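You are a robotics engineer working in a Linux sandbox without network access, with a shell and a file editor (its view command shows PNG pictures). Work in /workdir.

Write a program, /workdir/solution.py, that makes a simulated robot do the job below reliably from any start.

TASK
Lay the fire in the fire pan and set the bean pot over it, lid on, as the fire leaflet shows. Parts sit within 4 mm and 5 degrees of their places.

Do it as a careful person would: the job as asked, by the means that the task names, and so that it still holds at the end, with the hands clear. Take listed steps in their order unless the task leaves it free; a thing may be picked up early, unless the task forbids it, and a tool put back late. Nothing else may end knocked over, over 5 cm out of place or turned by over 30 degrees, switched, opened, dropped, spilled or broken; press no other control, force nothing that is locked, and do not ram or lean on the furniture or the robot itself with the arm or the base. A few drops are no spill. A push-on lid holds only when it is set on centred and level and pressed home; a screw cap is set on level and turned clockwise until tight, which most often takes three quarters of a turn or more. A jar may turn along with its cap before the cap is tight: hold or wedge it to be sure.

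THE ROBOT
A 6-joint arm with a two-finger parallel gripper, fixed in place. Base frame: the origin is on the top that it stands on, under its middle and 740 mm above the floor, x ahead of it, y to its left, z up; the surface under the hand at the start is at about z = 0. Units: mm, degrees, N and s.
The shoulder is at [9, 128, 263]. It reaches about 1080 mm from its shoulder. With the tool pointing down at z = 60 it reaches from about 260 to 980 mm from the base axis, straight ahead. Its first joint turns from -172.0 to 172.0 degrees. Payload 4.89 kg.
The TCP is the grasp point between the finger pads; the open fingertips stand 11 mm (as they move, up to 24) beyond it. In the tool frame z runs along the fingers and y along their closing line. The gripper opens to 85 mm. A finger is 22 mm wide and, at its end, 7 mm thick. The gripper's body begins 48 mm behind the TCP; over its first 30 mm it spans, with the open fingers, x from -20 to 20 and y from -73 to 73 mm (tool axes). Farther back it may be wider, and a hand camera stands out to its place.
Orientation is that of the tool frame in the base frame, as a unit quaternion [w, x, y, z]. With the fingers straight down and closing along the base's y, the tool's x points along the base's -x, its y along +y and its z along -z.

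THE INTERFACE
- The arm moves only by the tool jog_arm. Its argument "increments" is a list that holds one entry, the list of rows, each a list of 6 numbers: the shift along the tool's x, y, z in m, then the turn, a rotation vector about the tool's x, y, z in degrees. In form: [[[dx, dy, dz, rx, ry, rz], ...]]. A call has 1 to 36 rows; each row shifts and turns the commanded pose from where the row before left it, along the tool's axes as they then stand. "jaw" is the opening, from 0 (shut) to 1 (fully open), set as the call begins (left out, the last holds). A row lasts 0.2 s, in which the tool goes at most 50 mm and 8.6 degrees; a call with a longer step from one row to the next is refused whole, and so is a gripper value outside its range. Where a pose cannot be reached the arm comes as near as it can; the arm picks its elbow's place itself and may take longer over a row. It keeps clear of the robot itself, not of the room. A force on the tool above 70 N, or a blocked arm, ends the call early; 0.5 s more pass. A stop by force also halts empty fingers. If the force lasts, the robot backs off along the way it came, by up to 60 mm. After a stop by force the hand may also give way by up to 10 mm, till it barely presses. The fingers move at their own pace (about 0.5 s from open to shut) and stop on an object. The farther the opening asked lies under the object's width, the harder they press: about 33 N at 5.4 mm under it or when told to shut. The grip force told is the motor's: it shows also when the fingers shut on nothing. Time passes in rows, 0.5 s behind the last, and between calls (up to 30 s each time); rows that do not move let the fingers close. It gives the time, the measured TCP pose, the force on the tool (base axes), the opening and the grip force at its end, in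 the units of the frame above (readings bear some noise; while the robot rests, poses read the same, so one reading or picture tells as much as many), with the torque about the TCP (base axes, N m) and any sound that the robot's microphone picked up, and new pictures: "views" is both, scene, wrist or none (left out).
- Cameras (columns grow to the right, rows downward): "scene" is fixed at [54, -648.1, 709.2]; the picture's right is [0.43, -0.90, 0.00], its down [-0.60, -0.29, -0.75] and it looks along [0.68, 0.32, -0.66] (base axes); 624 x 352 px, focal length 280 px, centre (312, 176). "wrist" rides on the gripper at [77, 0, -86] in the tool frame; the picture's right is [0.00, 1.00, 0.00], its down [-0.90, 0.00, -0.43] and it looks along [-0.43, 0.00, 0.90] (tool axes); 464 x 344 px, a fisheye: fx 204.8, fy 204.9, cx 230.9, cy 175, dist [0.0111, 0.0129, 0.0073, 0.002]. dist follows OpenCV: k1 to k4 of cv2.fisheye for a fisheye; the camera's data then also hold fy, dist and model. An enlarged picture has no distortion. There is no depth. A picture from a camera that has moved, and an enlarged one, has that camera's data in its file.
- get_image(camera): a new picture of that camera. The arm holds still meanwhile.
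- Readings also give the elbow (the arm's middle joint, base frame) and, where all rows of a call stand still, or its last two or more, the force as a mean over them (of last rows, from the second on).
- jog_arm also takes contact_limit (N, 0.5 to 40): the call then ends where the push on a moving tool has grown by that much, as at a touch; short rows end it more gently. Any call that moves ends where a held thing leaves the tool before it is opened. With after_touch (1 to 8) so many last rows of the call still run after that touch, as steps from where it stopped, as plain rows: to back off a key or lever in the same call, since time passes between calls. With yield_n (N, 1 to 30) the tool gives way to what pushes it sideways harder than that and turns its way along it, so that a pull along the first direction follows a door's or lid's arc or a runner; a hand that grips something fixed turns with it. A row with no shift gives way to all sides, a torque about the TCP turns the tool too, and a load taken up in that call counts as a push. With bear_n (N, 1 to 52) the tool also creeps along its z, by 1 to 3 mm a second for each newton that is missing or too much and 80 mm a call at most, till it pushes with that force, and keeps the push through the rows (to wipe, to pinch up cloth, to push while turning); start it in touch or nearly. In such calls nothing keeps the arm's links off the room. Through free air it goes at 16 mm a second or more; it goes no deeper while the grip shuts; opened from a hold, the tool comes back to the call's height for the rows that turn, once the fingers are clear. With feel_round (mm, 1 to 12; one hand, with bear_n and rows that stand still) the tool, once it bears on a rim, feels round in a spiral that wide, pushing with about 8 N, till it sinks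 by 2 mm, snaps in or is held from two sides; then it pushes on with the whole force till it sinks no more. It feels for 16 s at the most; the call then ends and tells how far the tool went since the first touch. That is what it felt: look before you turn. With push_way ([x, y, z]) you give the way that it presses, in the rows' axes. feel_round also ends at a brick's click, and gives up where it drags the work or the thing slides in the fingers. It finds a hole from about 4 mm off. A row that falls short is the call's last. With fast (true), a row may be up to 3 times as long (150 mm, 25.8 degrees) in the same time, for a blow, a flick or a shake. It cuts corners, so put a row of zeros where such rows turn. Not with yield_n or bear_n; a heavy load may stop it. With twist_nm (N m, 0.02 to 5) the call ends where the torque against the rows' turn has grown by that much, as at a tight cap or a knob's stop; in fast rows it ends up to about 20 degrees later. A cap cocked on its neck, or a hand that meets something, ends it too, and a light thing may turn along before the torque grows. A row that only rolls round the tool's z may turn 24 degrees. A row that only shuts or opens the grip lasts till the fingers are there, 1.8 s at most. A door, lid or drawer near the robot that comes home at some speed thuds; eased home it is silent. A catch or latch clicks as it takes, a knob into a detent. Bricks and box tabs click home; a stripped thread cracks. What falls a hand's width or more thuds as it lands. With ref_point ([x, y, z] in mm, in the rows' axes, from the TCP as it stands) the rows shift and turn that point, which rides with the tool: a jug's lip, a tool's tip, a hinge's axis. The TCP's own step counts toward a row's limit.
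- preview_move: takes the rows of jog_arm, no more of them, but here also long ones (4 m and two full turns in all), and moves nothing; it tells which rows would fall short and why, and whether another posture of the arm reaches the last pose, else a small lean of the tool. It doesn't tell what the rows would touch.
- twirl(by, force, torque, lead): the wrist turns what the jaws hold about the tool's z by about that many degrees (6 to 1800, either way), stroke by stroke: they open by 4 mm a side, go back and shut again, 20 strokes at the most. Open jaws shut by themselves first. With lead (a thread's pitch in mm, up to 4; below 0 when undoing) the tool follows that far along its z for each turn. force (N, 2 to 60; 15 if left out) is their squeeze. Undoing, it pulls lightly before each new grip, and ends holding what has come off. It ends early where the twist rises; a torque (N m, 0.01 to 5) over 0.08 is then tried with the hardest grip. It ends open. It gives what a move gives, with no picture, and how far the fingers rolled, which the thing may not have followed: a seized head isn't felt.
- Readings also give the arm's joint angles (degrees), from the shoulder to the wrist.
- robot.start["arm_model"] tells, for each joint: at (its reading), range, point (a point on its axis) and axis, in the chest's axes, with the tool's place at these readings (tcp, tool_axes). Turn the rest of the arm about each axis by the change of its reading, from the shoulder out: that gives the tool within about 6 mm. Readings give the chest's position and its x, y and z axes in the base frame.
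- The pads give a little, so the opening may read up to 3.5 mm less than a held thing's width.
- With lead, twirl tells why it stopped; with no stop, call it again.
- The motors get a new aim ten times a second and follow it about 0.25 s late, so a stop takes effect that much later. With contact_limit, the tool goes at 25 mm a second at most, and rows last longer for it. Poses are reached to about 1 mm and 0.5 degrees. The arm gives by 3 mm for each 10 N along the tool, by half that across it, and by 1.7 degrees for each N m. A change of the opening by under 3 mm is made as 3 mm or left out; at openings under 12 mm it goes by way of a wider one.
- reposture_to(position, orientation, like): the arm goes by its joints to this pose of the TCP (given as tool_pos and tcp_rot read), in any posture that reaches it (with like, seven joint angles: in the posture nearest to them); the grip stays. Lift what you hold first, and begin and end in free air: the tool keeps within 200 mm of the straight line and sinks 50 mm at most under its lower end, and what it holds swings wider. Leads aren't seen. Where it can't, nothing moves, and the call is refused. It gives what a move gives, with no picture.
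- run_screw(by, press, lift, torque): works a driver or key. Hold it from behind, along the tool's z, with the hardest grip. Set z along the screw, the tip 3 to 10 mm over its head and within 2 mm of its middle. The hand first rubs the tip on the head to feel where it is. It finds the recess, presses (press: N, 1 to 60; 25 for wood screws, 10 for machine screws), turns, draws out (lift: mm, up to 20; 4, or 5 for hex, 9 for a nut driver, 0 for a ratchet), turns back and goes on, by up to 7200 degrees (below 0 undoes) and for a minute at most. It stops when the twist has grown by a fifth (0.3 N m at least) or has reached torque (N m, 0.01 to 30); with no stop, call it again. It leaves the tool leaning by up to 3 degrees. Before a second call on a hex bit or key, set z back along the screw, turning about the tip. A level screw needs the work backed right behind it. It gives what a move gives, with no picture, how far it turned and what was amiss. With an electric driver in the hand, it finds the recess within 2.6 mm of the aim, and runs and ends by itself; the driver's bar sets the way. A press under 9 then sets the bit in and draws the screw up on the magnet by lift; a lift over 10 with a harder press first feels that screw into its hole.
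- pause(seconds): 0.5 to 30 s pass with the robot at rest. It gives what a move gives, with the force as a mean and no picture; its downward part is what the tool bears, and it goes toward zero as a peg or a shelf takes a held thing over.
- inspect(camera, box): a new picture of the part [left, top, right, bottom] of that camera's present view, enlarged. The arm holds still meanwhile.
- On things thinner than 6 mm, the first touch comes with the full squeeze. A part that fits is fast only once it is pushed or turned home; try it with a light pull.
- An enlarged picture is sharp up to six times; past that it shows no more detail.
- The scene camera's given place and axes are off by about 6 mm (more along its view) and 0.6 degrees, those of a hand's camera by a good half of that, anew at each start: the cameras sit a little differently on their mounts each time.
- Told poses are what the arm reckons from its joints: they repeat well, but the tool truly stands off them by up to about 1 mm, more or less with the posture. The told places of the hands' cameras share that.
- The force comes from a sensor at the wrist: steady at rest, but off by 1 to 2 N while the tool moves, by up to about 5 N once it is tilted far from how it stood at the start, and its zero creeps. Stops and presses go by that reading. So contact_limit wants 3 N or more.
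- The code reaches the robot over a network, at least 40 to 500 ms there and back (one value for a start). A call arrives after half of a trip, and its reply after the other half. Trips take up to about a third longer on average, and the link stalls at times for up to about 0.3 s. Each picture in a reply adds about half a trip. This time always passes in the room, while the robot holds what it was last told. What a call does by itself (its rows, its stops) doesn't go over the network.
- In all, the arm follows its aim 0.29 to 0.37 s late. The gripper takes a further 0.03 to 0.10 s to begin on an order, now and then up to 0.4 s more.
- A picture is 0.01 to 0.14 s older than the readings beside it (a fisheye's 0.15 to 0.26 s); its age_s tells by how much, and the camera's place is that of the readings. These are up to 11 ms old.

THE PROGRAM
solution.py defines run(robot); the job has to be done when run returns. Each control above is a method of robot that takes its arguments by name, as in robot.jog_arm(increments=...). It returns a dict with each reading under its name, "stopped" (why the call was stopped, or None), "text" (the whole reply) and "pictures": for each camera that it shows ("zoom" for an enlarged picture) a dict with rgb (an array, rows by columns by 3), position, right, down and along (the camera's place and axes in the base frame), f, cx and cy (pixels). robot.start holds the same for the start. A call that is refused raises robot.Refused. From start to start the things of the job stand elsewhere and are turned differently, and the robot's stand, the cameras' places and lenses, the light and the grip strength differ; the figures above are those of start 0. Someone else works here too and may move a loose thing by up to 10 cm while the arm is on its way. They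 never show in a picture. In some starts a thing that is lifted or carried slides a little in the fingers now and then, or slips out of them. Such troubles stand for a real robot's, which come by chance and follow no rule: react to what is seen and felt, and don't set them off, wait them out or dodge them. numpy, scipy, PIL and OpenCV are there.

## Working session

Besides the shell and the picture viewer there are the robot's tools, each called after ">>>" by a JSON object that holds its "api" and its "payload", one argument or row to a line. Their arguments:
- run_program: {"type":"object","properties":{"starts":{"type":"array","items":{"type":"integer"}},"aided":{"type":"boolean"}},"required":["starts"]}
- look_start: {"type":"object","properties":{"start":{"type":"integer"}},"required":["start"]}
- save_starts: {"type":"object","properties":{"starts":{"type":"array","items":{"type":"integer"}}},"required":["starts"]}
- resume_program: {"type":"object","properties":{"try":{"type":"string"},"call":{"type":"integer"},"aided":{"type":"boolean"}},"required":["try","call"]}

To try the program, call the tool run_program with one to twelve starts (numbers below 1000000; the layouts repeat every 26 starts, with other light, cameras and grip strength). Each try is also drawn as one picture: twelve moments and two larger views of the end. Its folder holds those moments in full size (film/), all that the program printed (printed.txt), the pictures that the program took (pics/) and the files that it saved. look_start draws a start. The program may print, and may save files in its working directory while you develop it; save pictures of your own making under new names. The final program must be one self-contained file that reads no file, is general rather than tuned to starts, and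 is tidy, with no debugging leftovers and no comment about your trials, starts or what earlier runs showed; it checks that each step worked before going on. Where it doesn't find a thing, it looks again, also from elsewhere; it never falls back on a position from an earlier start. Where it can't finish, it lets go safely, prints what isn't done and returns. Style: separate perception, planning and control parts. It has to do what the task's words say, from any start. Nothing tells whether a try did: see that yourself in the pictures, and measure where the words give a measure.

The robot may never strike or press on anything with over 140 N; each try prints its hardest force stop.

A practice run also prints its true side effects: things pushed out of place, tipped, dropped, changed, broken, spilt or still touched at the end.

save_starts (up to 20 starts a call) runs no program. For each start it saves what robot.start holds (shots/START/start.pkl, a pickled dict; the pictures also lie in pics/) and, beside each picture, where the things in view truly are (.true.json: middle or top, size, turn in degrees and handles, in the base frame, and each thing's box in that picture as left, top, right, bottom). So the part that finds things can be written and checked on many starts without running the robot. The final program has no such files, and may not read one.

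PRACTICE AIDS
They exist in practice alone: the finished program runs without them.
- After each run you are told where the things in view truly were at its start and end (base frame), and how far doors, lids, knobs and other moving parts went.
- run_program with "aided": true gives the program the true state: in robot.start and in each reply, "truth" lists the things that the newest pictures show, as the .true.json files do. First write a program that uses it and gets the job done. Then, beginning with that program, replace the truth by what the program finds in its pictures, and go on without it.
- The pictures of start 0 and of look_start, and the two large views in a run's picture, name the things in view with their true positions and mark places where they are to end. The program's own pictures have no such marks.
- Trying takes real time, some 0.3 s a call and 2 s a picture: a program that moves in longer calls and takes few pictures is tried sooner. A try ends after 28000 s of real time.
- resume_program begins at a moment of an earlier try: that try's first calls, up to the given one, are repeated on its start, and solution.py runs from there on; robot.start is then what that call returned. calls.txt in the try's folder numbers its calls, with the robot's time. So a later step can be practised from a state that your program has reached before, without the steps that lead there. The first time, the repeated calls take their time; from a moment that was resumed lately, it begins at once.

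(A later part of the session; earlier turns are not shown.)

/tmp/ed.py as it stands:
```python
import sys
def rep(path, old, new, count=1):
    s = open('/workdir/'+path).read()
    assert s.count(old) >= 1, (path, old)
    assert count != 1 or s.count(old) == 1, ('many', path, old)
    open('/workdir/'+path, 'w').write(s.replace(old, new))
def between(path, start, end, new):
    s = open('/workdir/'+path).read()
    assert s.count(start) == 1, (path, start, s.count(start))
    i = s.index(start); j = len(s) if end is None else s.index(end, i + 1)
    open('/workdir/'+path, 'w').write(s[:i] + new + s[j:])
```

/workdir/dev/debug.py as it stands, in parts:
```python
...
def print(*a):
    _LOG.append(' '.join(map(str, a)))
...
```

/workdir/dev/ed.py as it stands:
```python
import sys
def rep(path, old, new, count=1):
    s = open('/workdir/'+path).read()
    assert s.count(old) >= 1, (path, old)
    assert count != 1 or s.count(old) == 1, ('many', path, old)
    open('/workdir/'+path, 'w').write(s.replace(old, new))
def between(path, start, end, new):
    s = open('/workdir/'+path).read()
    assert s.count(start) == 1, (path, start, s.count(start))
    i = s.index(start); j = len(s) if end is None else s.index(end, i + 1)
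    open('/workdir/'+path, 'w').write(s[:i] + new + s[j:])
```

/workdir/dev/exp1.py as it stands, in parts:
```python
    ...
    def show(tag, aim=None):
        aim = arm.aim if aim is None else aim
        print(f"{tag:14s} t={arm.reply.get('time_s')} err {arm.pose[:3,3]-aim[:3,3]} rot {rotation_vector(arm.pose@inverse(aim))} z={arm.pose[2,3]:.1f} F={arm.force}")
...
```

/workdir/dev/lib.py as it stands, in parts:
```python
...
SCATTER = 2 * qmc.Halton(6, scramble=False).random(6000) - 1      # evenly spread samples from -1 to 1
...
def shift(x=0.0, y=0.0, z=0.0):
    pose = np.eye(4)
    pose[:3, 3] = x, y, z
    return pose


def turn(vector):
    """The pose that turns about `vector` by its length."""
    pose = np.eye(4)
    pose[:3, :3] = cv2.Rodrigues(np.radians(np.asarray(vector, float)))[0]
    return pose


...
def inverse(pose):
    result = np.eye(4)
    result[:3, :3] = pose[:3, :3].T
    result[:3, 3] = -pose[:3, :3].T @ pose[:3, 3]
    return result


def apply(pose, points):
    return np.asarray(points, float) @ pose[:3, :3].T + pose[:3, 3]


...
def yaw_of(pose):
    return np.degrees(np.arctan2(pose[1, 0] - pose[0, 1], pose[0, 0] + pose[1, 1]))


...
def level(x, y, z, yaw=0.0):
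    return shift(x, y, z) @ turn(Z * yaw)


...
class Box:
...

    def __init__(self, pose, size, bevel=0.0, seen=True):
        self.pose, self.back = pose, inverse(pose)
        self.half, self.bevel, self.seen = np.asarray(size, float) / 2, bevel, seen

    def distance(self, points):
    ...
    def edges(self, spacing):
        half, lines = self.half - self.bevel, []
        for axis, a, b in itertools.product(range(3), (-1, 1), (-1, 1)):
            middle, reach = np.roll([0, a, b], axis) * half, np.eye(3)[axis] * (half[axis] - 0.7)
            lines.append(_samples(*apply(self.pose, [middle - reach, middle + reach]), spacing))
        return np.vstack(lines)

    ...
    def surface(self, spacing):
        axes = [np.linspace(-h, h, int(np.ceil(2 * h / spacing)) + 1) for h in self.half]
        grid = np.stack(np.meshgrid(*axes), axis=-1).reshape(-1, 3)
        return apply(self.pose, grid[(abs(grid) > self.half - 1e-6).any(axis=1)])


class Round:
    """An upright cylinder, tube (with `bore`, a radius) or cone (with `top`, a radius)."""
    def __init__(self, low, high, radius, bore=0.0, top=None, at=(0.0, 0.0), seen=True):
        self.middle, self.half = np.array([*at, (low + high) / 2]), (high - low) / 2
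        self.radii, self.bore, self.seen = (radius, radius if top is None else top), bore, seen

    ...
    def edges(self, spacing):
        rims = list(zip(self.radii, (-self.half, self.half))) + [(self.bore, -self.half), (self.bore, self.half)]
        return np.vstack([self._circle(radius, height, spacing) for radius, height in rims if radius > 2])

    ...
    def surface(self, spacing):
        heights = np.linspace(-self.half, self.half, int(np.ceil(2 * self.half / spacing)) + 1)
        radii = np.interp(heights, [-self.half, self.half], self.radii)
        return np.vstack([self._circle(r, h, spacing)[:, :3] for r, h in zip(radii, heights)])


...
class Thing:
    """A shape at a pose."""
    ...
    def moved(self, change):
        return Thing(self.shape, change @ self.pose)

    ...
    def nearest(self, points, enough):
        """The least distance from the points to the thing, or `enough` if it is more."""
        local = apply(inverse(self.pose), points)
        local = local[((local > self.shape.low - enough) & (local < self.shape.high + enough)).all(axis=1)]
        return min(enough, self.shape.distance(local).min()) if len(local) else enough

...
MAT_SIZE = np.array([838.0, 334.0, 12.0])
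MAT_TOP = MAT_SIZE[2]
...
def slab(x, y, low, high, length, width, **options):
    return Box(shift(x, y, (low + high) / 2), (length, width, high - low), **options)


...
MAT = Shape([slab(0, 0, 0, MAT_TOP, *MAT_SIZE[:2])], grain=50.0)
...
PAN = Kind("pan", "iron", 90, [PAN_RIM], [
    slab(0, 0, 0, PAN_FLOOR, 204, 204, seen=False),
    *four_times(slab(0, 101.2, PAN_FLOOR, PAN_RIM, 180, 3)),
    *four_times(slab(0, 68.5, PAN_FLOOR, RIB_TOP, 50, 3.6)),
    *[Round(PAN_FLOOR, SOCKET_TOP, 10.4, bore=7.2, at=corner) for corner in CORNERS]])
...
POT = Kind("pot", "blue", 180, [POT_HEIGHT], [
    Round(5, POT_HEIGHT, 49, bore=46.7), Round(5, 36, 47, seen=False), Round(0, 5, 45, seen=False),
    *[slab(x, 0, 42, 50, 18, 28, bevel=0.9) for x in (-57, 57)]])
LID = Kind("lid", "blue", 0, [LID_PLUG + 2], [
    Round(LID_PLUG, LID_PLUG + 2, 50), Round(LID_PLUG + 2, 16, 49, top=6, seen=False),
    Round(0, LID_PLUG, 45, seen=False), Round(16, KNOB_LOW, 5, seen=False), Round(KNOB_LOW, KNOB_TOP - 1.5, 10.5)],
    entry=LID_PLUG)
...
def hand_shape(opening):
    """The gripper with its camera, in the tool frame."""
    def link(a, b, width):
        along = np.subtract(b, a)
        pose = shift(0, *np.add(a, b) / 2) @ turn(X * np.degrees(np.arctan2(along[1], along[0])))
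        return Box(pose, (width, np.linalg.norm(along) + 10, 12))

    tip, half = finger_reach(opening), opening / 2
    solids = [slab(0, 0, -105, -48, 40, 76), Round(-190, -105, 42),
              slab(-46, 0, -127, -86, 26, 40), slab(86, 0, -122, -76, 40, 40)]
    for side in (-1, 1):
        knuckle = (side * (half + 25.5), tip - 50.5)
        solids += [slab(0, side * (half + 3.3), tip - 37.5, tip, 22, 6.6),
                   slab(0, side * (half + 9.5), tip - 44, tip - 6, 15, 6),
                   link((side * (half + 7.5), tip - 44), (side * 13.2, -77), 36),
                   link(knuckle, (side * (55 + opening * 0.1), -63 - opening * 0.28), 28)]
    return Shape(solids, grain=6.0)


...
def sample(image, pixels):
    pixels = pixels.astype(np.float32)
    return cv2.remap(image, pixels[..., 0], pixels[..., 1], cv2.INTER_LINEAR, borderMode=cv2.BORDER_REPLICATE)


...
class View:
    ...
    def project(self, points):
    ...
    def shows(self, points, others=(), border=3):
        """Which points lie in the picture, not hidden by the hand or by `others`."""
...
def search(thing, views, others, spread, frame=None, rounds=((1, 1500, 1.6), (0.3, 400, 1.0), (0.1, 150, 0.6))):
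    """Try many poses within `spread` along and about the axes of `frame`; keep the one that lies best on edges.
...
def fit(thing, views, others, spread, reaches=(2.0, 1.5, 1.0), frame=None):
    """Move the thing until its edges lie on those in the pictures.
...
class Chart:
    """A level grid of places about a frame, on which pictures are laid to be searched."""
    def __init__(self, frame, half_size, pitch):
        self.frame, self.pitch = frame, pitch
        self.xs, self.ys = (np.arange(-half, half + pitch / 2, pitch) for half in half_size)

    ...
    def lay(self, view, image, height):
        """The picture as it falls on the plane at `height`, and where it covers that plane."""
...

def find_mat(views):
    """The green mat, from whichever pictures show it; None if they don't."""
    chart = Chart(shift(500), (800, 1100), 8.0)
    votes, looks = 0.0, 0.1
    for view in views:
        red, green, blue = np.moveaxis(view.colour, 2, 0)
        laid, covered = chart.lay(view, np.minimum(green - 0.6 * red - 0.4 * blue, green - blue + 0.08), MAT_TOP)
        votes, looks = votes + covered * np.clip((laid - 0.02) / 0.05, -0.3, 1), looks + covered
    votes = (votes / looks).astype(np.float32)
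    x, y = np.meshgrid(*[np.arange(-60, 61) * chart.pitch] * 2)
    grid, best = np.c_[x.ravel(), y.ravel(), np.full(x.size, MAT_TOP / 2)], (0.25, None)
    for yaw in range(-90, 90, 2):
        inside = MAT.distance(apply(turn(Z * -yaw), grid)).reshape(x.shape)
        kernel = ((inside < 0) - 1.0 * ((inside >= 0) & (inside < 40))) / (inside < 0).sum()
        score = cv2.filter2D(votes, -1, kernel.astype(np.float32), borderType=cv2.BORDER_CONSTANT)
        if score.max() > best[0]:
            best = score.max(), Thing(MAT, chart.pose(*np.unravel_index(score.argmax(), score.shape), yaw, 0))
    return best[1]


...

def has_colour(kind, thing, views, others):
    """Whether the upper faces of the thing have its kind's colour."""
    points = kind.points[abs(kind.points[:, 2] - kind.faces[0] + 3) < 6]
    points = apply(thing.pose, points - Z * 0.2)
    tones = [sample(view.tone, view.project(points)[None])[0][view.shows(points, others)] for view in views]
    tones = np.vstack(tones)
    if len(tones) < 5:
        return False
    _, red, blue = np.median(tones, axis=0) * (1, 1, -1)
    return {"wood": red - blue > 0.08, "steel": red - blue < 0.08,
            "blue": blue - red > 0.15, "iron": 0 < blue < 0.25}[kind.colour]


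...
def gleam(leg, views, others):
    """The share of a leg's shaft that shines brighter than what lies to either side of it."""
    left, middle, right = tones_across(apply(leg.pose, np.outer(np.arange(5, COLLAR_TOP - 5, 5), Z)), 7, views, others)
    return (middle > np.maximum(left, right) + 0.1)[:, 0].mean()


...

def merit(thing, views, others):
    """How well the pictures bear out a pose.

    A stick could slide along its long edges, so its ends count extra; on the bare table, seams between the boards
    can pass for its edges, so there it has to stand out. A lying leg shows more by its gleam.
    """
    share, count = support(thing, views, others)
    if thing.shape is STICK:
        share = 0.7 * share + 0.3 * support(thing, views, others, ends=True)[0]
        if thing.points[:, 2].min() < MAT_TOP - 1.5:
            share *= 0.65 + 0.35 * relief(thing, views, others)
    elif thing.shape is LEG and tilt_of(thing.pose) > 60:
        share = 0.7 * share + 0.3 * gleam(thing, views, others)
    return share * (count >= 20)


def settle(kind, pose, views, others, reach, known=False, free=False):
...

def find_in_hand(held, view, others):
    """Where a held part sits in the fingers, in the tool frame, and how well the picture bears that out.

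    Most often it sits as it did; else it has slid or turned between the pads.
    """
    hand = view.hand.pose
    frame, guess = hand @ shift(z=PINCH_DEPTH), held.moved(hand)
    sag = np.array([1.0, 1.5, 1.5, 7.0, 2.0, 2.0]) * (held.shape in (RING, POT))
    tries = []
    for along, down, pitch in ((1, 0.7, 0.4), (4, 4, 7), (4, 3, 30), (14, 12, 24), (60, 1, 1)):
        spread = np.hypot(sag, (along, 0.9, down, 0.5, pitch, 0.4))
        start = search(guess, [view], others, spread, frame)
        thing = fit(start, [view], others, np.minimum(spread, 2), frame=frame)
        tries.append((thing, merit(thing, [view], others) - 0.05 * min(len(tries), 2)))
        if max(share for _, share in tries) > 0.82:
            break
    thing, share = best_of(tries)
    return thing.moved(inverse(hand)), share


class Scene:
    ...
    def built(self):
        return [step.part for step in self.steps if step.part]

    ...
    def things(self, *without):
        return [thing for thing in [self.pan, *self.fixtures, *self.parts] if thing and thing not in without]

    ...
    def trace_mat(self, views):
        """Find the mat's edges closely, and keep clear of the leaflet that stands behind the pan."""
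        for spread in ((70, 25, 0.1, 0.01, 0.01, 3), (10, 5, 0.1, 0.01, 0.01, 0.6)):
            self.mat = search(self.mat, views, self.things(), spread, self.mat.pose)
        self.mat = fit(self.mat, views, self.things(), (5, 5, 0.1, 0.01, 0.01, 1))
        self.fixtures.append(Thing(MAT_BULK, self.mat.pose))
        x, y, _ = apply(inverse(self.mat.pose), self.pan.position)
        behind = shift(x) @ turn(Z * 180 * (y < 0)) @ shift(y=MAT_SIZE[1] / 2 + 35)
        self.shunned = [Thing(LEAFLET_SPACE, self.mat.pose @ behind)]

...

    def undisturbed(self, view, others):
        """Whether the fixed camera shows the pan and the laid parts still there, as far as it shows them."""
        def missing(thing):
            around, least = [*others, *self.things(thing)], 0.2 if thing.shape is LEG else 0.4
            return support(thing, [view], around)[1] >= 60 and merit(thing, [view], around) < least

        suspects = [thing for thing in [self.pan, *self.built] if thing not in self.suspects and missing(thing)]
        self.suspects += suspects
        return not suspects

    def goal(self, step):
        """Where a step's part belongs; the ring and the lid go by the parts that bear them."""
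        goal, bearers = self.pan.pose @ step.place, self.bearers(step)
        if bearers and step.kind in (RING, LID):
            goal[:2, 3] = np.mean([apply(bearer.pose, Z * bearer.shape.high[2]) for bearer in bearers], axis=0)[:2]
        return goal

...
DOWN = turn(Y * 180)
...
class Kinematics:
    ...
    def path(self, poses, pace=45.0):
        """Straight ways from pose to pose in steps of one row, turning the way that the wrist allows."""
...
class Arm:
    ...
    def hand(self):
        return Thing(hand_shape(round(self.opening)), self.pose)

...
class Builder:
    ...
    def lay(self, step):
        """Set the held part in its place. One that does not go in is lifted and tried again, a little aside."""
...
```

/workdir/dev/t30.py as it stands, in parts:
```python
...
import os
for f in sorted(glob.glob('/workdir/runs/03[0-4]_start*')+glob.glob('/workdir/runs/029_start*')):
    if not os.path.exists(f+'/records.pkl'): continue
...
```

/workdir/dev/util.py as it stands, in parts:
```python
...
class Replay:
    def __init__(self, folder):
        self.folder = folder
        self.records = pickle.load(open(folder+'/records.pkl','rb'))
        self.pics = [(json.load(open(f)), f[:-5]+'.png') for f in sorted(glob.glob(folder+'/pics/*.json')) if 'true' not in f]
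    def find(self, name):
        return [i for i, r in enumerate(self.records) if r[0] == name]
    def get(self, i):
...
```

View /workdir/dev/o.png

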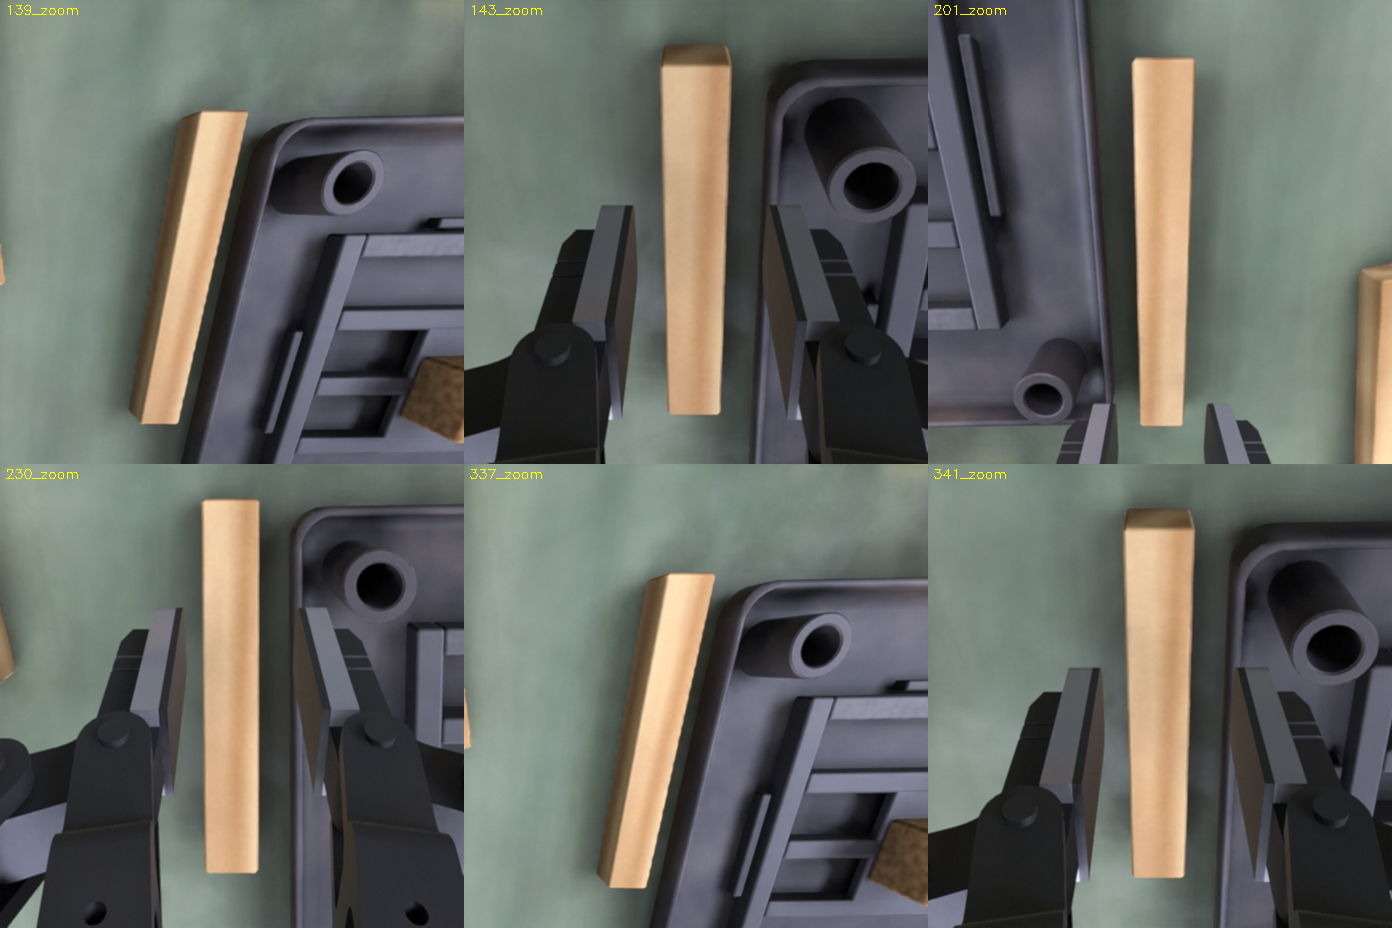

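```bash
cd /workdir/dev; export OMP_NUM_THREADS=1 OPENBLAS_NUM_THREADS=1; cat > t32.py <<'E'
from util import *
pan=Thing(PAN,level(594.78,163.65,12,0.1))
pose=shift(518,38.56,39.8)@turn(Z*-1)@DOWN
h=hand_shape(28)
print(len(h.points),'coarse',pan.nearest(apply(pose,h.points),20),'fine',pan.nearest(apply(pose,np.vstack([s.surface(1.0) for s in h.solids[4:]])),20))
E
python t32.py; cd ..; python - <<'E'
import glob,re
for f in sorted(glob.glob('runs/0[2-3]*_start*/log.txt')):
    L=open(f).read().split('\n'); last=None; name=None
    for i,l in enumerate(L):
        if l.startswith('=='): name=l.split()[1]
        if l.strip().startswith('shut'): last=re.search(r't=([\d.]+) at \[([^\]]*)\]',l).groups()
        if 'EXC' in l and last:
            m=re.search(r't=([\d.]+) at \[([^\]]*)\]',l)
            a=[float(x) for x in last[1].split()]; b=[float(x) for x in m.group(2).split()]
            print(f[5:17],name,'dt %.1f'%(float(m.group(1))-float(last[0])),'aside %.0f'%((a[0]-b[0])**2+(a[1]-b[1])**2)**.5,'up %.0f'%(b[2]-a[2]), end=' | ')
E
```

```text
2944 coarse 1.0953323880764003 fine -1.3838468877068237
021_start4/l None dt 4.9 aside 83 up 24 | 021_start4/l None dt 5.2 aside 96 up 25 | 021_start4/l None dt 5.6 aside 12 up 25 | 023_start4/l grate dt 1.9 aside 1 up 24 | 023_start7/l stick dt 3.6 aside 145 up 63 | 023_start7/l leg dt 1.7 aside 0 up 43 | 023_start7/l stick dt 6.1 aside 206 up 10 | 026_start0/l stick dt 2.8 aside 86 up 64 | 026_start0/l stick dt 2.5 aside 1 up 24 | 027_start18/ leg dt 3.3 aside 0 up 41 | 027_start19/ lid dt 5.7 aside 0 up 144 | 028_start18/ starter dt 4.7 aside 79 up 62 | 028_start18/ stick dt 5.8 aside 213 up 112 | 028_start19/ leg dt 3.4 aside 1 up 43 | 028_start19/ leg dt 3.5 aside 0 up 43 | 028_start20/ stick dt 4.2 aside 99 up 63 | 028_start25/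 stick dt 4.0 aside 54 up 63 | 028_start25/ stick dt 4.3 aside 73 up 63 | 028_start25/ stick dt 4.6 aside 32 up 113 | 029_start18/ stick dt 7.0 aside 318 up 111 | 029_start20/ leg dt 3.0 aside 0 up 43 | 030_start45/ leg dt 3.6 aside 0 up 43 | 030_start45/ leg dt 4.0 aside 0 up 44 | 030_start45/ leg dt 3.7 aside 0 up 44 | 030_start47/ stick dt 6.1 aside 138 up 61 | 030_start47/ leg dt 4.1 aside 0 up 43 | 030_start49/ stick dt 6.4 aside 220 up 124 | 030_start49/ ring dt 3.2 aside 1 up 30 | 030_start51/ leg dt 6.1 aside 169 up 59 | 031_start17/ stick dt 5.0 aside 15 up 98 | 034_start62/ stick dt 4.9 aside 150 up 76 | 034_start68/ stick dt 5.7 aside 74 up 87 | 034_start68/ pot dt 6.1 aside 1 up 135 | 
```

```bash
cd /workdir; python - <<'E'
import sys
sys.path.insert(0,'/workdir/dev')
from ed import *
# fingers sampled finely
rep('src/10_geometry.py', '''    def __init__(self, pose, size, bevel=0.0, seen=True):
        self.pose, self.back = pose, inverse(pose)
        self.half, self.bevel, self.seen = np.asarray(size, float) / 2, bevel, seen
''', '''    def __init__(self, pose, size, bevel=0.0, seen=True, grain=np.inf):
        self.pose, self.back = pose, inverse(pose)
        self.half, self.bevel, self.seen, self.grain = np.asarray(size, float) / 2, bevel, seen, grain
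''')
rep('src/10_geometry.py', '''        axes = [np.linspace(-h, h, int(np.ceil(2 * h / spacing)) + 1) for h in self.half]
''', '''        axes = [np.linspace(-h, h, int(np.ceil(2 * h / min(spacing, self.grain))) + 1) for h in self.half]
''')
rep('src/20_models.py', '''    """The gripper with its camera, in the tool frame."""''',
 '''    """The gripper with its camera, in the tool frame. No thin wall fits between the points of its fingers."""''')
rep('src/20_models.py', '''        solids += [slab(0, side * (half + 3.3), tip - 37.5, tip, 22, 6.6),
                   slab(0, side * (half + 9.5), tip - 44, tip - 6, 15, 6),
''', '''        solids += [slab(0, side * (half + 3.3), tip - 37.5, tip, 22, 6.6, grain=3.8),
                   slab(0, side * (half + 9.5), tip - 44, tip - 6, 15, 6, grain=3.8),
''')
# mat by colour
rep('src/38_scene.py', '''        for spread in ((70, 25, 0.1, 0.01, 0.01, 3), (10, 5, 0.1, 0.01, 0.01, 0.6)):
            self.mat = search(self.mat, views, self.things(), spread, self.mat.pose)
        self.mat = fit(self.mat, views, self.things(), (5, 5, 0.1, 0.01, 0.01, 1))
''', '''        self.mat = fit(border_by_colour(self.mat, views), views, self.things(), (3, 3, 0.1, 0.01, 0.01, 0.4))
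''')
between('src/30_view.py', 'def find_mat(views):', '    x, y = np.meshgrid(*[np.arange(-60, 61)', '''def greenness(chart, views):
    """How far the pictures show each place of a chart as green (1) or as some other colour (-1)."""
    votes, looks = 0.0, 0.1
    for view in views:
        red, green, blue = np.moveaxis(view.colour, 2, 0)
        laid, covered = chart.lay(view, np.minimum(green - 0.6 * red - 0.4 * blue, green - blue + 0.08), MAT_TOP)
        votes, looks = votes + covered * np.clip((laid - 0.02) / 0.05, -1, 1), looks + covered
    return (votes / looks).astype(np.float32)


def border_by_colour(mat, views):
    """Move the mat to where its outline has green within and none without; the table's edge runs close beside it."""
    chart = Chart(mat.pose, MAT_SIZE[:2] / 2 + 140, 3.0)
    green = cv2.GaussianBlur(greenness(chart, views), (0, 0), 1.0)
    inner, outer = (slab(0, 0, 0, 2, *MAT_SIZE[:2] + side).edges(8.0)[:, :3] for side in (-14, 14))
    best = np.zeros(3)
    for share in (1, 0.3, 0.1, 0.03):
        tries = best + SCATTER[:2500, :3] * share * (90, 60, 5)
        turns = Rotation.from_rotvec(np.outer(tries[:, 2], Z), degrees=True).as_matrix().transpose(0, 2, 1)
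        within, without = (sample(green, ((points @ turns)[..., :2] + tries[:, None, :2] - chart.corner) / chart.pitch)
                           for points in (inner, outer))
        best = tries[np.argmax(within.mean(axis=1) - without.mean(axis=1))]
    return Thing(MAT, mat.pose @ level(*best[:2], 0, best[2]))


def find_mat(views):
    """The green mat, from whichever pictures show it; None if they don't."""
    chart = Chart(shift(500), (800, 1100), 8.0)
    votes = np.maximum(greenness(chart, views), -0.3)
''')
rep('src/30_view.py', '''        self.frame, self.pitch = frame, pitch
''', '''        self.frame, self.pitch, self.corner = frame, pitch, np.negative(half_size)
''')
E
sed -n '/^def find_mat/,$p' src/30_view.py; cat src/[1-5]*.py > dev/lib.py
cat > dev/t33.py <<'E'
from util import *
import os
for f in sorted(glob.glob('/workdir/runs/03[0-4]_start*')+glob.glob('/workdir/runs/02[6-9]_start*')):
    if not os.path.exists(f+'/records.pkl'): continue
    try:
        R=Replay(f); (scene,views),k=R.get(R.find('update')[0])
    except Exception as e: continue
    if len(views)<5: continue
    views=views[:4]
    true=scene.pan.pose@shift(0.5,-57.3,-12)
    out=[]
    for d in ((0,0,0),(55,-35,3),(-55,35,-3)):
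        t=time.time()
        m=border_by_colour(Thing(MAT,true@level(d[0],d[1],0,d[2])),views)
        m2=fit(m, views, [scene.pan, scene.fixtures[0]], (3, 3, 0.1, 0.01, 0.01, 0.4))
        e=inverse(true)@m.pose; e2=inverse(true)@m2.pose
        out.append("%.1f %.1f %.2f>%.1f %.1f %.2f"%(*e[:2,3],yaw_of(e),*e2[:2,3],yaw_of(e2)))
    print(os.path.basename(f),' | '.join(out), '%.1fs'%(time.time()-t))
E
cd dev; export OMP_NUM_THREADS=1 OPENBLAS_NUM_THREADS=1; python t33.py
```

```text
def find_mat(views):
    """The green mat, from whichever pictures show it; None if they don't."""
    chart = Chart(shift(500), (800, 1100), 8.0)
    votes = np.maximum(greenness(chart, views), -0.3)
    x, y = np.meshgrid(*[np.arange(-60, 61) * chart.pitch] * 2)
    grid, best = np.c_[x.ravel(), y.ravel(), np.full(x.size, MAT_TOP / 2)], (0.25, None)
    for yaw in range(-90, 90, 2):
        inside = MAT.distance(apply(turn(Z * -yaw), grid)).reshape(x.shape)
        kernel = ((inside < 0) - 1.0 * ((inside >= 0) & (inside < 40))) / (inside < 0).sum()
        score = cv2.filter2D(votes, -1, kernel.astype(np.float32), borderType=cv2.BORDER_CONSTANT)
        if score.max() > best[0]:
            best = score.max(), Thing(MAT, chart.pose(*np.unravel_index(score.argmax(), score.shape), yaw, 0))
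    return best[1]
026_start0 -0.9 1.5 -0.09>0.1 -0.1 -0.07 | -0.4 1.3 -0.10>0.1 -0.1 -0.07 | -0.6 1.2 -0.09>0.1 -0.1 -0.07 0.1s
026_start15 0.7 2.0 0.01>-0.4 0.2 -0.06 | -0.5 2.7 -0.03>-0.3 2.0 0.20 | 0.5 2.9 0.01>-0.4 3.8 -0.05 0.1s
026_start16 -0.9 1.5 -0.14>0.1 -0.3 -0.14 | -0.7 1.4 -0.21>0.1 -0.2 -0.15 | -1.1 1.4 -0.16>0.1 -0.3 -0.13 0.1s
026_start3 -0.9 2.0 -0.01>-0.2 0.7 0.05 | -0.6 1.9 -0.08>-0.1 0.7 -0.20 | -1.0 1.7 -0.01>-0.1 0.4 -0.03 0.1s
027_start0 -1.0 2.0 -0.00>0.1 -0.0 -0.07 | -0.4 1.5 -0.07>0.1 -0.0 -0.08 | -0.6 1.4 -0.12>0.1 -0.0 -0.08 0.1s
027_start1 2.0 1.8 -0.05>-0.1 0.3 -0.18 | 1.3 1.5 -0.17>-0.2 0.4 -0.20 | 1.7 1.4 -0.16>-0.2 0.4 -0.20 0.1s
027_start18 0.9 0.9 -0.15>0.1 -0.0 -0.13 | 0.8 0.9 -0.12>0.1 -0.1 -0.13 | 1.2 0.7 -0.03>0.1 -0.1 -0.12 0.1s
027_start19 -0.4 2.0 0.00>0.1 0.0 0.02 | -0.5 2.2 -0.07>-0.1 0.6 -0.19 | -0.4 2.4 -0.01>0.1 3.7 0.04 0.1s
028_start15 -1.1 2.1 -0.03>-0.6 0.3 -0.03 | -0.8 2.8 -0.01>-0.5 2.1 0.22 | -0.4 2.8 0.02>-0.4 2.0 0.22 0.1s
028_start17 -0.7 3.1 0.16>-0.3 2.1 0.18 | -0.5 3.3 0.08>-0.3 3.9 -0.06 | -0.6 3.0 0.05>-0.3 2.2 0.15 0.1s
028_start18 1.3 0.8 -0.15>0.2 -0.1 -0.11 | 1.1 0.3 -0.06>0.2 -0.2 -0.11 | 1.2 0.7 -0.03>0.2 -0.1 -0.11 0.1s
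028_start19 -1.1 2.0 0.00>0.1 0.1 -0.00 | -1.0 2.2 -0.18>-0.5 1.6 -0.44 | -0.5 2.4 -0.07>-0.0 3.5 -0.13 0.1s
028_start20 1.3 2.1 0.06>-0.2 1.9 0.22 | 0.3 2.6 0.01>-0.4 3.5 -0.00 | 0.8 2.5 0.01>-0.3 3.2 0.04 0.1s
028_start22 6.2 1.9 0.00>6.7 0.5 -0.12 | 6.2 1.5 0.25>7.0 1.6 0.57 | 6.7 1.4 0.20>7.4 -0.0 -0.00 0.1s
028_start24 2.0 1.9 0.02>-0.1 -0.2 -0.06 | 1.3 1.1 0.05>-0.1 -0.2 -0.05 | 1.3 1.3 0.06>-0.1 -0.2 -0.05 0.1s
028_start25 -0.8 1.9 -0.01>-0.2 0.5 -0.07 | -0.3 1.5 -0.07>-0.2 0.4 -0.09 | -0.5 1.6 0.02>-0.2 0.4 -0.07 0.1s
029_start17 -0.7 3.2 0.11>-0.0 2.3 0.18 | -0.5 3.3 0.06>-0.0 3.3 0.02 | -0.4 3.3 0.04>-0.0 3.3 0.01 0.1s
029_start18 0.8 1.3 -0.09>0.1 -0.0 -0.16 | 1.0 0.8 -0.09>0.1 -0.0 -0.15 | 1.2 0.7 -0.03>0.1 -0.1 -0.15 0.1s
029_start20 1.2 2.0 0.03>-0.4 0.6 -0.00 | 0.4 2.7 -0.02>-0.5 3.5 -0.10 | 0.7 2.4 0.07>-0.3 2.5 0.18 0.1s
029_start24 2.0 1.9 0.02>0.1 -0.2 -0.09 | 1.9 0.8 0.11>0.1 -0.3 -0.07 | 1.9 1.1 0.08>0.1 -0.2 -0.08 0.1s
030_start17 -0.9 2.1 0.02>-0.1 1.2 0.04 | -0.5 3.3 0.06>-0.1 3.4 -0.02 | -0.4 3.3 0.04>-0.1 3.7 -0.08 0.1s
030_start32 2.1 1.8 -0.01>0.5 -0.0 -0.07 | 1.9 1.1 -0.06>0.5 -0.0 -0.07 | 2.3 1.0 -0.04>0.5 -0.0 -0.07 0.1s
030_start45 -0.9 1.9 -0.04>0.0 0.4 -0.04 | -0.3 2.0 -0.18>0.0 0.6 -0.10 | -0.6 2.1 -0.16>-0.0 0.6 -0.11 0.1s
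030_start47 3.2 1.9 -0.01>0.3 0.6 -0.15 | 2.9 2.1 -0.08>0.2 1.8 -0.39 | 3.3 1.9 0.04>0.1 0.3 -0.02 0.1s
030_start49 -1.0 1.5 -0.13>-0.1 -0.0 -0.10 | -0.6 1.3 -0.19>-0.0 -0.1 -0.12 | -1.1 1.4 -0.16>-0.1 -0.1 -0.11 0.1s
030_start51 -0.9 1.3 -0.11>-0.2 0.2 -0.09 | -1.2 1.4 -0.20>-0.3 0.3 -0.13 | -1.4 1.6 -0.16>-0.3 0.3 -0.12 0.1s
031_start17 -1.0 2.2 -0.03>-0.2 0.7 -0.05 | -0.4 3.4 0.03>-0.2 3.9 -0.08 | -0.7 3.1 0.02>-0.2 2.4 0.15 0.1s
032_start52 -0.8 1.9 -0.01>0.3 0.5 -0.10 | -0.4 1.5 -0.07>0.3 0.2 -0.15 | -0.5 1.6 0.02>0.3 0.4 -0.11 0.1s
032_start53 1.6 1.6 -0.19>-0.3 0.5 -0.18 | 0.1 1.6 -0.28>-0.5 0.8 -0.26 | 0.3 1.7 -0.31>-0.7 1.4 -0.46 0.1s
032_start54 -0.9 1.7 -0.10>-0.3 -0.2 -0.04 | -0.7 1.7 -0.19>-0.3 -0.1 -0.05 | -0.8 1.8 -0.27>-0.5 2.4 -0.39 0.1s
032_start55 -1.1 2.0 0.00>-0.4 0.7 -0.03 | -0.4 1.5 -0.07>-0.4 -0.1 -0.08 | -0.9 1.9 -0.06>-0.4 0.4 -0.17 0.1s
032_start56 2.9 1.2 -0.13>-0.2 0.2 -0.13 | 2.3 1.3 -0.15>-0.2 0.3 -0.14 | 2.2 1.1 -0.05>-0.2 0.1 -0.11 0.1s
032_start57 -1.0 1.9 0.01>0.0 0.4 -0.09 | -0.7 2.1 -0.03>0.0 0.6 -0.03 | -1.0 2.3 -0.02>0.1 1.2 0.15 0.1s
032_start59 -1.0 1.9 0.01>-0.3 1.9 0.18 | -1.0 2.3 0.06>-0.4 2.3 0.27 | -1.0 2.3 0.06>-0.4 2.3 0.27 0.1s
032_start60 -0.9 1.9 -0.04>-0.1 -0.2 -0.11 | -0.4 1.5 -0.07>-0.1 -0.3 -0.11 | -0.5 1.7 -0.05>-0.1 -0.2 -0.11 0.1s
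034_start62 -1.6 2.1 0.03>-0.2 2.5 0.30 | -1.6 2.4 0.03>-0.2 2.7 0.28 | -1.6 2.3 -0.05>-0.2 2.4 -0.03 0.1s
034_start64 2.9 2.0 0.03>0.2 0.1 -0.09 | 3.2 1.5 0.18>0.2 0.0 -0.08 | 3.1 1.9 0.18>0.8 2.2 0.40 0.1s
034_start68 -1.0 1.4 -0.20>-0.3 0.4 -0.14 | -0.6 1.3 -0.20>-0.3 0.4 -0.14 | -0.6 0.9 -0.16>-0.2 -0.1 -0.08 0.1s
```

```bash
cd /workdir; python - <<'E'
import sys
sys.path.insert(0,'/workdir/dev')
from ed import *
rep('src/38_scene.py', '''        self.mat = fit(border_by_colour(self.mat, views), views, self.things(), (3, 3, 0.1, 0.01, 0.01, 0.4))
''', '''        mat = border_by_colour(self.mat, views)
        mat = search(mat, views, self.things(), (6, 5, 0.1, 0.01, 0.01, 0.3), mat.pose)
        self.mat = fit(mat, views, self.things(), (3, 3, 0.1, 0.01, 0.01, 0.3))
''')
rep('dev/t33.py', "        m2=fit(m, views, [scene.pan, scene.fixtures[0]], (3, 3, 0.1, 0.01, 0.01, 0.4))\n",
"        o=[scene.pan, scene.fixtures[0]]; m2=fit(search(m,views,o,(6, 5, 0.1, 0.01, 0.01, 0.3), m.pose), views, o, (3, 3, 0.1, 0.01, 0.01, 0.3))\n")
rep('dev/t33.py', '''"%.1f %.1f %.2f>%.1f %.1f %.2f"%(*e[:2,3],yaw_of(e),*e2[:2,3],yaw_of(e2))''', '''"%.1f %.1f %.2f"%(*e2[:2,3],yaw_of(e2))''')

# lid: its dome has to show
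rep('src/35_find.py', '''def merit(thing, views, others):
    """How well the pictures bear out a pose.

    A stick could slide along its long edges, so its ends count extra; on the bare table, seams between the boards
    can pass for its edges, so there it has to stand out. A lying leg shows more by its gleam.
    """
''', '''def tones_at(points, views, others):
    """The tones of those points that the pictures show."""
    return np.vstack([np.zeros((0, 3)), *(sample(view.tone, view.project(points)[None])[0][view.shows(points, others)]
                                          for view in views)])


def dome(lid, views, others):
    """The share of a lid's dome that shows blue."""
    circle = Round(12, 13, 24).surface(5.0)
    _, red, blue = (tones_at(apply(lid.pose, circle), views, others) * (1, 1, -1)).T
    return ((blue - red > 0.15).sum() + 1) / (len(red) + 1)


def merit(thing, views, others):
    """How well the pictures bear out a pose.

    A stick could slide along its long edges, so its ends count extra; on the bare table, seams between the boards
    can pass for its edges, so there it has to stand out. A lying leg shows more by its gleam. The lid has the same
    outline as the open pot, so its dome has to show.
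    """
''')
rep('src/35_find.py', '''        share = 0.7 * share + 0.3 * gleam(thing, views, others)
''', '''        share = 0.7 * share + 0.3 * gleam(thing, views, others)
    elif thing.shape is LID:
        share *= min(1.0, dome(thing, views, others) / 0.6) ** 2
''')
src=open('src/35_find.py').read()
blk=src[src.index('def tones_at('):src.index('def dome(')]
src=src.replace(blk,'').replace('def has_colour(', blk+'def has_colour(')
open('src/35_find.py','w').write(src)
rep('src/35_find.py', '''    points = apply(thing.pose, points - Z * 0.2)
    tones = [sample(view.tone, view.project(points)[None])[0][view.shows(points, others)] for view in views]
    tones = np.vstack(tones)
''', '''    tones = tones_at(apply(thing.pose, points - Z * 0.2), views, others)
''')
E
cat src/[1-5]*.py > dev/lib.py
cat > dev/t34.py <<'E'
from util import *
import os
# dome share for true lids, and for the open pot
for f in sorted(glob.glob('/workdir/runs/03[0-4]_start*')+glob.glob('/workdir/runs/02[7-9]_start*')):
    if not os.path.exists(f+'/records.pkl'): continue
    R=Replay(f); out=[]
    try:
        for i in R.find('update')[:1]+R.find('update')[-1:]+R.find('confirm')[-2:]+R.find('undisturbed')[-2:]+R.find('check')[-2:]+R.find('find_in_hand')[-1:]:
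            a,k=R.get(i); n=R.records[i][0]
            if n=='update':
                scene,views=a
                for p in scene.parts:
                    if p.shape is LID: out.append('upd %.2f'%dome(p,views,scene.things(p)))
                if len(scene.built)==17: out.append('('+' '.join('%.2f'%dome(scene.built[-1],[v],scene.things(scene.built[-1])) for v in views)+')')
            elif n=='confirm' and a[1].shape is LID: out.append('cf %.2f'%dome(a[1],a[2][-1:],a[0].things(a[1])))
            elif n=='undisturbed' and len(a[0].built)==17: out.append('side %.2f'%dome(a[0].built[-1],[a[1]],a[0].things(a[0].built[-1])))
            elif n=='undisturbed' and len(a[0].built)==16: out.append('SIDEOPEN %.2f'%dome(Thing(LID,a[0].goal(a[0].steps[-1])),[a[1]],a[0].things()))
            elif n=='check' and a[2].shape is LID: out.append('chk %.2f'%dome(a[2],[a[3]],a[0].things(a[2])))
            elif n=='check' and a[2].shape is POT: out.append('OPEN %.2f'%dome(Thing(LID,a[2].pose@shift(z=49)),[a[3]],a[0].things()))
            elif n=='find_in_hand' and a[0].shape is LID: out.append('hand %.2f'%dome(a[0].moved(a[1].hand.pose),[a[1]],a[2]))
    except Exception as e: out.append(repr(e))
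    print(os.path.basename(f),*out)
E
cd dev; export OMP_NUM_THREADS=1 OPENBLAS_NUM_THREADS=1; python t33.py | cut -c1-70 | paste - - ; python t34.py
```

```text
026_start0 0.1 -0.1 -0.06 | 0.1 -0.1 -0.07 | 0.1 -0.1 -0.07 0.1s	026_start15 -0.4 -0.1 -0.02 | -0.4 -0.1 -0.04 | -0.4 -0.1 -0.04 0.1s
026_start16 0.1 -0.5 -0.10 | 0.1 -0.6 -0.08 | 0.1 -0.6 -0.10 0.1s	026_start3 -0.1 0.4 -0.01 | -0.0 0.1 -0.08 | -0.1 0.2 -0.04 0.1s
027_start0 0.1 -0.0 -0.07 | 0.1 -0.0 -0.08 | 0.1 -0.1 -0.07 0.1s	027_start1 -0.3 0.7 -0.30 | -0.4 0.8 -0.33 | -0.4 1.1 -0.40 0.1s
027_start18 0.1 -0.1 -0.12 | 0.0 -0.1 -0.13 | 0.0 -0.1 -0.12 0.1s	027_start19 0.1 -0.2 0.01 | 0.1 -0.1 -0.02 | 0.1 -0.2 0.01 0.1s
028_start15 -0.6 0.2 -0.03 | -0.5 0.1 -0.02 | -0.6 0.2 -0.03 0.1s	028_start17 -0.3 0.3 0.04 | -0.3 0.3 0.04 | -0.3 0.4 0.01 0.1s
028_start18 0.1 -0.1 -0.11 | 0.2 -0.2 -0.11 | 0.2 -0.2 -0.11 0.1s	028_start19 0.2 -0.2 0.04 | 0.1 -0.3 0.02 | 0.2 -0.3 0.03 0.1s
028_start20 -0.6 0.3 -0.12 | -0.9 1.6 -0.40 | -0.5 0.2 -0.10 0.1s	028_start22 -0.3 0.4 -0.13 | -0.1 4.3 0.05 | -0.1 4.3 0.05 0.1s
028_start24 -0.2 -0.3 -0.05 | -0.2 -0.3 -0.05 | -0.2 -0.3 -0.05 0.1s	028_start25 -0.2 0.4 -0.10 | -0.2 0.4 -0.09 | -0.2 0.4 -0.09 0.1s
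029_start17 0.0 0.7 -0.02 | 0.0 0.7 -0.02 | 0.0 0.7 -0.03 0.1s	029_start18 0.1 -0.1 -0.16 | 0.1 -0.0 -0.16 | 0.1 -0.0 -0.16 0.1s
029_start20 -0.5 0.1 -0.05 | -0.9 1.8 -0.40 | -0.5 0.1 -0.04 0.1s	029_start24 0.0 -0.2 -0.09 | 0.0 -0.3 -0.08 | 0.0 -0.3 -0.08 0.1s
030_start17 -0.1 0.4 -0.03 | -0.1 0.4 -0.02 | -0.0 0.5 -0.04 0.1s	030_start32 0.4 -0.1 -0.06 | 0.4 -0.1 -0.06 | 0.4 -0.1 -0.07 0.1s
030_start45 0.1 0.3 -0.02 | 0.1 0.2 -0.01 | 0.1 0.3 -0.03 0.1s	030_start47 -0.3 0.1 -0.04 | -0.0 1.7 -0.41 | -0.3 0.2 -0.04 0.1s
030_start49 -0.0 -0.4 -0.14 | -0.0 -0.3 -0.13 | 0.0 -0.4 -0.14 0.1s	030_start51 -0.2 0.2 -0.08 | -0.2 0.2 -0.09 | -0.2 0.2 -0.09 0.1s
031_start17 -0.1 0.1 0.02 | -0.1 0.6 -0.05 | -0.1 0.6 -0.06 0.1s	032_start52 0.3 0.0 -0.17 | 0.2 0.0 -0.19 | 0.2 0.0 -0.18 0.1s
032_start53 -0.8 1.4 -0.47 | -0.6 0.9 -0.31 | -0.8 1.4 -0.48 0.1s	032_start54 -0.2 -0.2 -0.02 | -0.2 -0.2 -0.02 | -0.2 -0.2 -0.04 0.1s
032_start55 -0.6 2.4 0.28 | -0.4 -0.3 -0.07 | -0.4 -0.2 -0.07 0.1s	032_start56 -0.3 0.6 -0.22 | -0.2 1.4 -0.44 | -0.3 0.2 -0.13 0.1s
032_start57 0.0 0.1 -0.16 | 0.0 0.1 -0.17 | 0.0 0.1 -0.18 0.1s	032_start59 -0.0 0.3 -0.08 | -0.3 2.3 0.25 | -0.3 2.1 0.24 0.1s
032_start60 -0.1 -0.3 -0.11 | -0.1 -0.3 -0.11 | -0.1 -0.3 -0.11 0.1s	034_start62 -0.2 0.1 -0.10 | -0.1 4.1 0.06 | -0.1 1.8 -0.47 0.1s
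034_start64 0.0 -0.1 -0.11 | 0.0 -0.2 -0.09 | 0.0 -0.2 -0.08 0.1s	034_start68 -0.2 -0.3 -0.05 | -0.2 -0.5 -0.01 | -0.2 -0.5 -0.01 0.1s
027_start0 upd 1.00
027_start1 upd 0.92 cf 0.84 cf 1.00 OPEN 0.40 chk 1.00 hand 1.00
027_start18 upd 0.77 cf 0.77 cf 1.00 OPEN 0.35 chk 1.00 hand 1.00
027_start19 upd 0.93 cf 0.93 cf 1.00 OPEN 0.33 chk 1.00 hand 1.00
028_start15 upd 0.92 (0.87 1.00 0.84 0.97) cf 0.84 cf 1.00 SIDEOPEN 0.67 side 0.67 OPEN 0.40 chk 0.97 hand 1.00
028_start17
028_start18 upd 0.95 OPEN 0.36 chk 0.87 hand 0.82
028_start19 upd 0.94 (0.93 1.00 0.84 1.00) cf 0.93 cf 1.00 SIDEOPEN 1.00 side 0.84 OPEN 0.36 chk 1.00 hand 1.00
028_start20 upd 0.78 (0.74 0.84 0.70 0.85) cf 0.92 cf 0.80 SIDEOPEN 0.72 side 0.79 OPEN 0.27 chk 0.84 hand 0.76
028_start22 upd 0.95 (0.93 1.00 0.87 1.00) cf 1.00 cf 1.00 SIDEOPEN 1.00 side 0.90 OPEN 0.51 chk 1.00 hand 1.00
028_start24 upd 0.81 (0.74 0.85 0.79 0.87) cf 0.90 cf 0.84 side 0.74 side 0.74 OPEN 0.35 chk 0.85 hand 0.84
028_start25 upd 0.98 (0.95 1.00 0.98 1.00) cf 1.00 cf 1.00 SIDEOPEN 1.00 side 0.75 OPEN 0.36 chk 0.97 hand 1.00
029_start17 upd 1.00
029_start18 upd 0.82 (0.70 0.90 0.74 0.93) cf 0.82 cf 1.00 SIDEOPEN 0.82 side 0.84 OPEN 0.35 chk 1.00 hand 1.00
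029_start20 upd 0.78 (0.74 0.84 0.69 0.87) cf 0.80 cf 1.00 SIDEOPEN 0.70 side 0.82 OPEN 0.36 chk 1.00 hand 1.00
029_start24 upd 0.83 (0.77 0.87 0.82 0.87) cf 0.84 cf 1.00 SIDEOPEN 0.69 side 0.74 OPEN 0.35 chk 1.00 hand 1.00
030_start17 upd 1.00
030_start32 upd 0.94 (0.90 1.00 0.87 1.00) cf 0.85 cf 1.00 SIDEOPEN 1.00 side 0.80 OPEN 0.41 chk 1.00 hand 1.00
030_start45 upd 0.79 (0.82 0.87 0.66 0.82) cf 0.82 cf 1.00 SIDEOPEN 0.64 side 1.00 OPEN 0.36 chk 1.00 hand 1.00
030_start47 upd 0.93 (0.89 0.97 0.87 0.98) cf 1.00 cf 1.00 SIDEOPEN 0.84 side 0.93 OPEN 0.36 chk 1.00 hand 1.00
030_start49 upd 0.93 (0.90 0.97 0.92 0.95) cf 0.84 cf 1.00 SIDEOPEN 0.64 side 1.00 OPEN 0.36 chk 1.00 hand 1.00
030_start51 upd 0.89 (0.93 0.87 0.87 0.90) cf 0.87 cf 1.00 SIDEOPEN 0.85 side 1.00 OPEN 0.38 chk 1.00 hand 1.00
031_start17 upd 0.83 (0.80 0.87 0.79 0.87) cf 1.00 cf 1.00 SIDEOPEN 0.82 side 1.00 OPEN 0.35 chk 1.00 hand 0.94
032_start52 upd 1.00 (1.00 1.00 1.00 1.00) cf 1.00 cf 1.00 SIDEOPEN 0.70 side 0.75 OPEN 0.43 chk 1.00 hand 1.00
032_start53 upd 1.00 (1.00 1.00 1.00 1.00) cf 1.00 cf 1.00 SIDEOPEN 0.93 side 0.62 OPEN 0.37 chk 1.00 hand 1.00
032_start54 upd 0.90 (0.84 1.00 0.80 0.97) cf 0.80 cf 1.00 SIDEOPEN 0.67 side 1.00 OPEN 0.29 chk 0.84 hand 1.00
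032_start55 upd 0.91 (0.93 0.97 0.75 1.00) cf 0.85 cf 1.00 SIDEOPEN 0.64 side 0.64 OPEN 0.37 chk 1.00 hand 1.00
032_start56 upd 0.82 (0.82 0.87 0.75 0.84) cf 0.84 cf 1.00 SIDEOPEN 1.00 side 0.82 OPEN 0.33 chk 1.00 hand 1.00
032_start57 upd 0.70 (0.59 0.84 0.64 0.74) cf 1.00 cf 1.00 SIDEOPEN 0.98 side 0.56 OPEN 0.35 chk 0.98 hand 1.00
032_start59 upd 0.81 (0.79 0.85 0.77 0.84) cf 0.82 cf 1.00 SIDEOPEN 1.00 side 0.87 OPEN 0.38 chk 1.00 hand 1.00
032_start60 upd 0.82 (0.80 0.87 0.74 0.87) cf 1.00 cf 1.00 SIDEOPEN 1.00 side 0.93 OPEN 0.35 chk 1.00 hand 1.00
034_start62 upd 0.81 (0.77 0.84 0.77 0.87) cf 0.87 cf 1.00 SIDEOPEN 0.85 side 0.89 OPEN 0.33 chk 1.00 hand 1.00
034_start64 upd 1.00
034_start68 upd 0.79 (0.75 0.84 0.75 0.84) cf 0.98 cf 1.00 SIDEOPEN 0.82 side 0.87 OPEN 0.33 chk 1.00 hand 0.94
```

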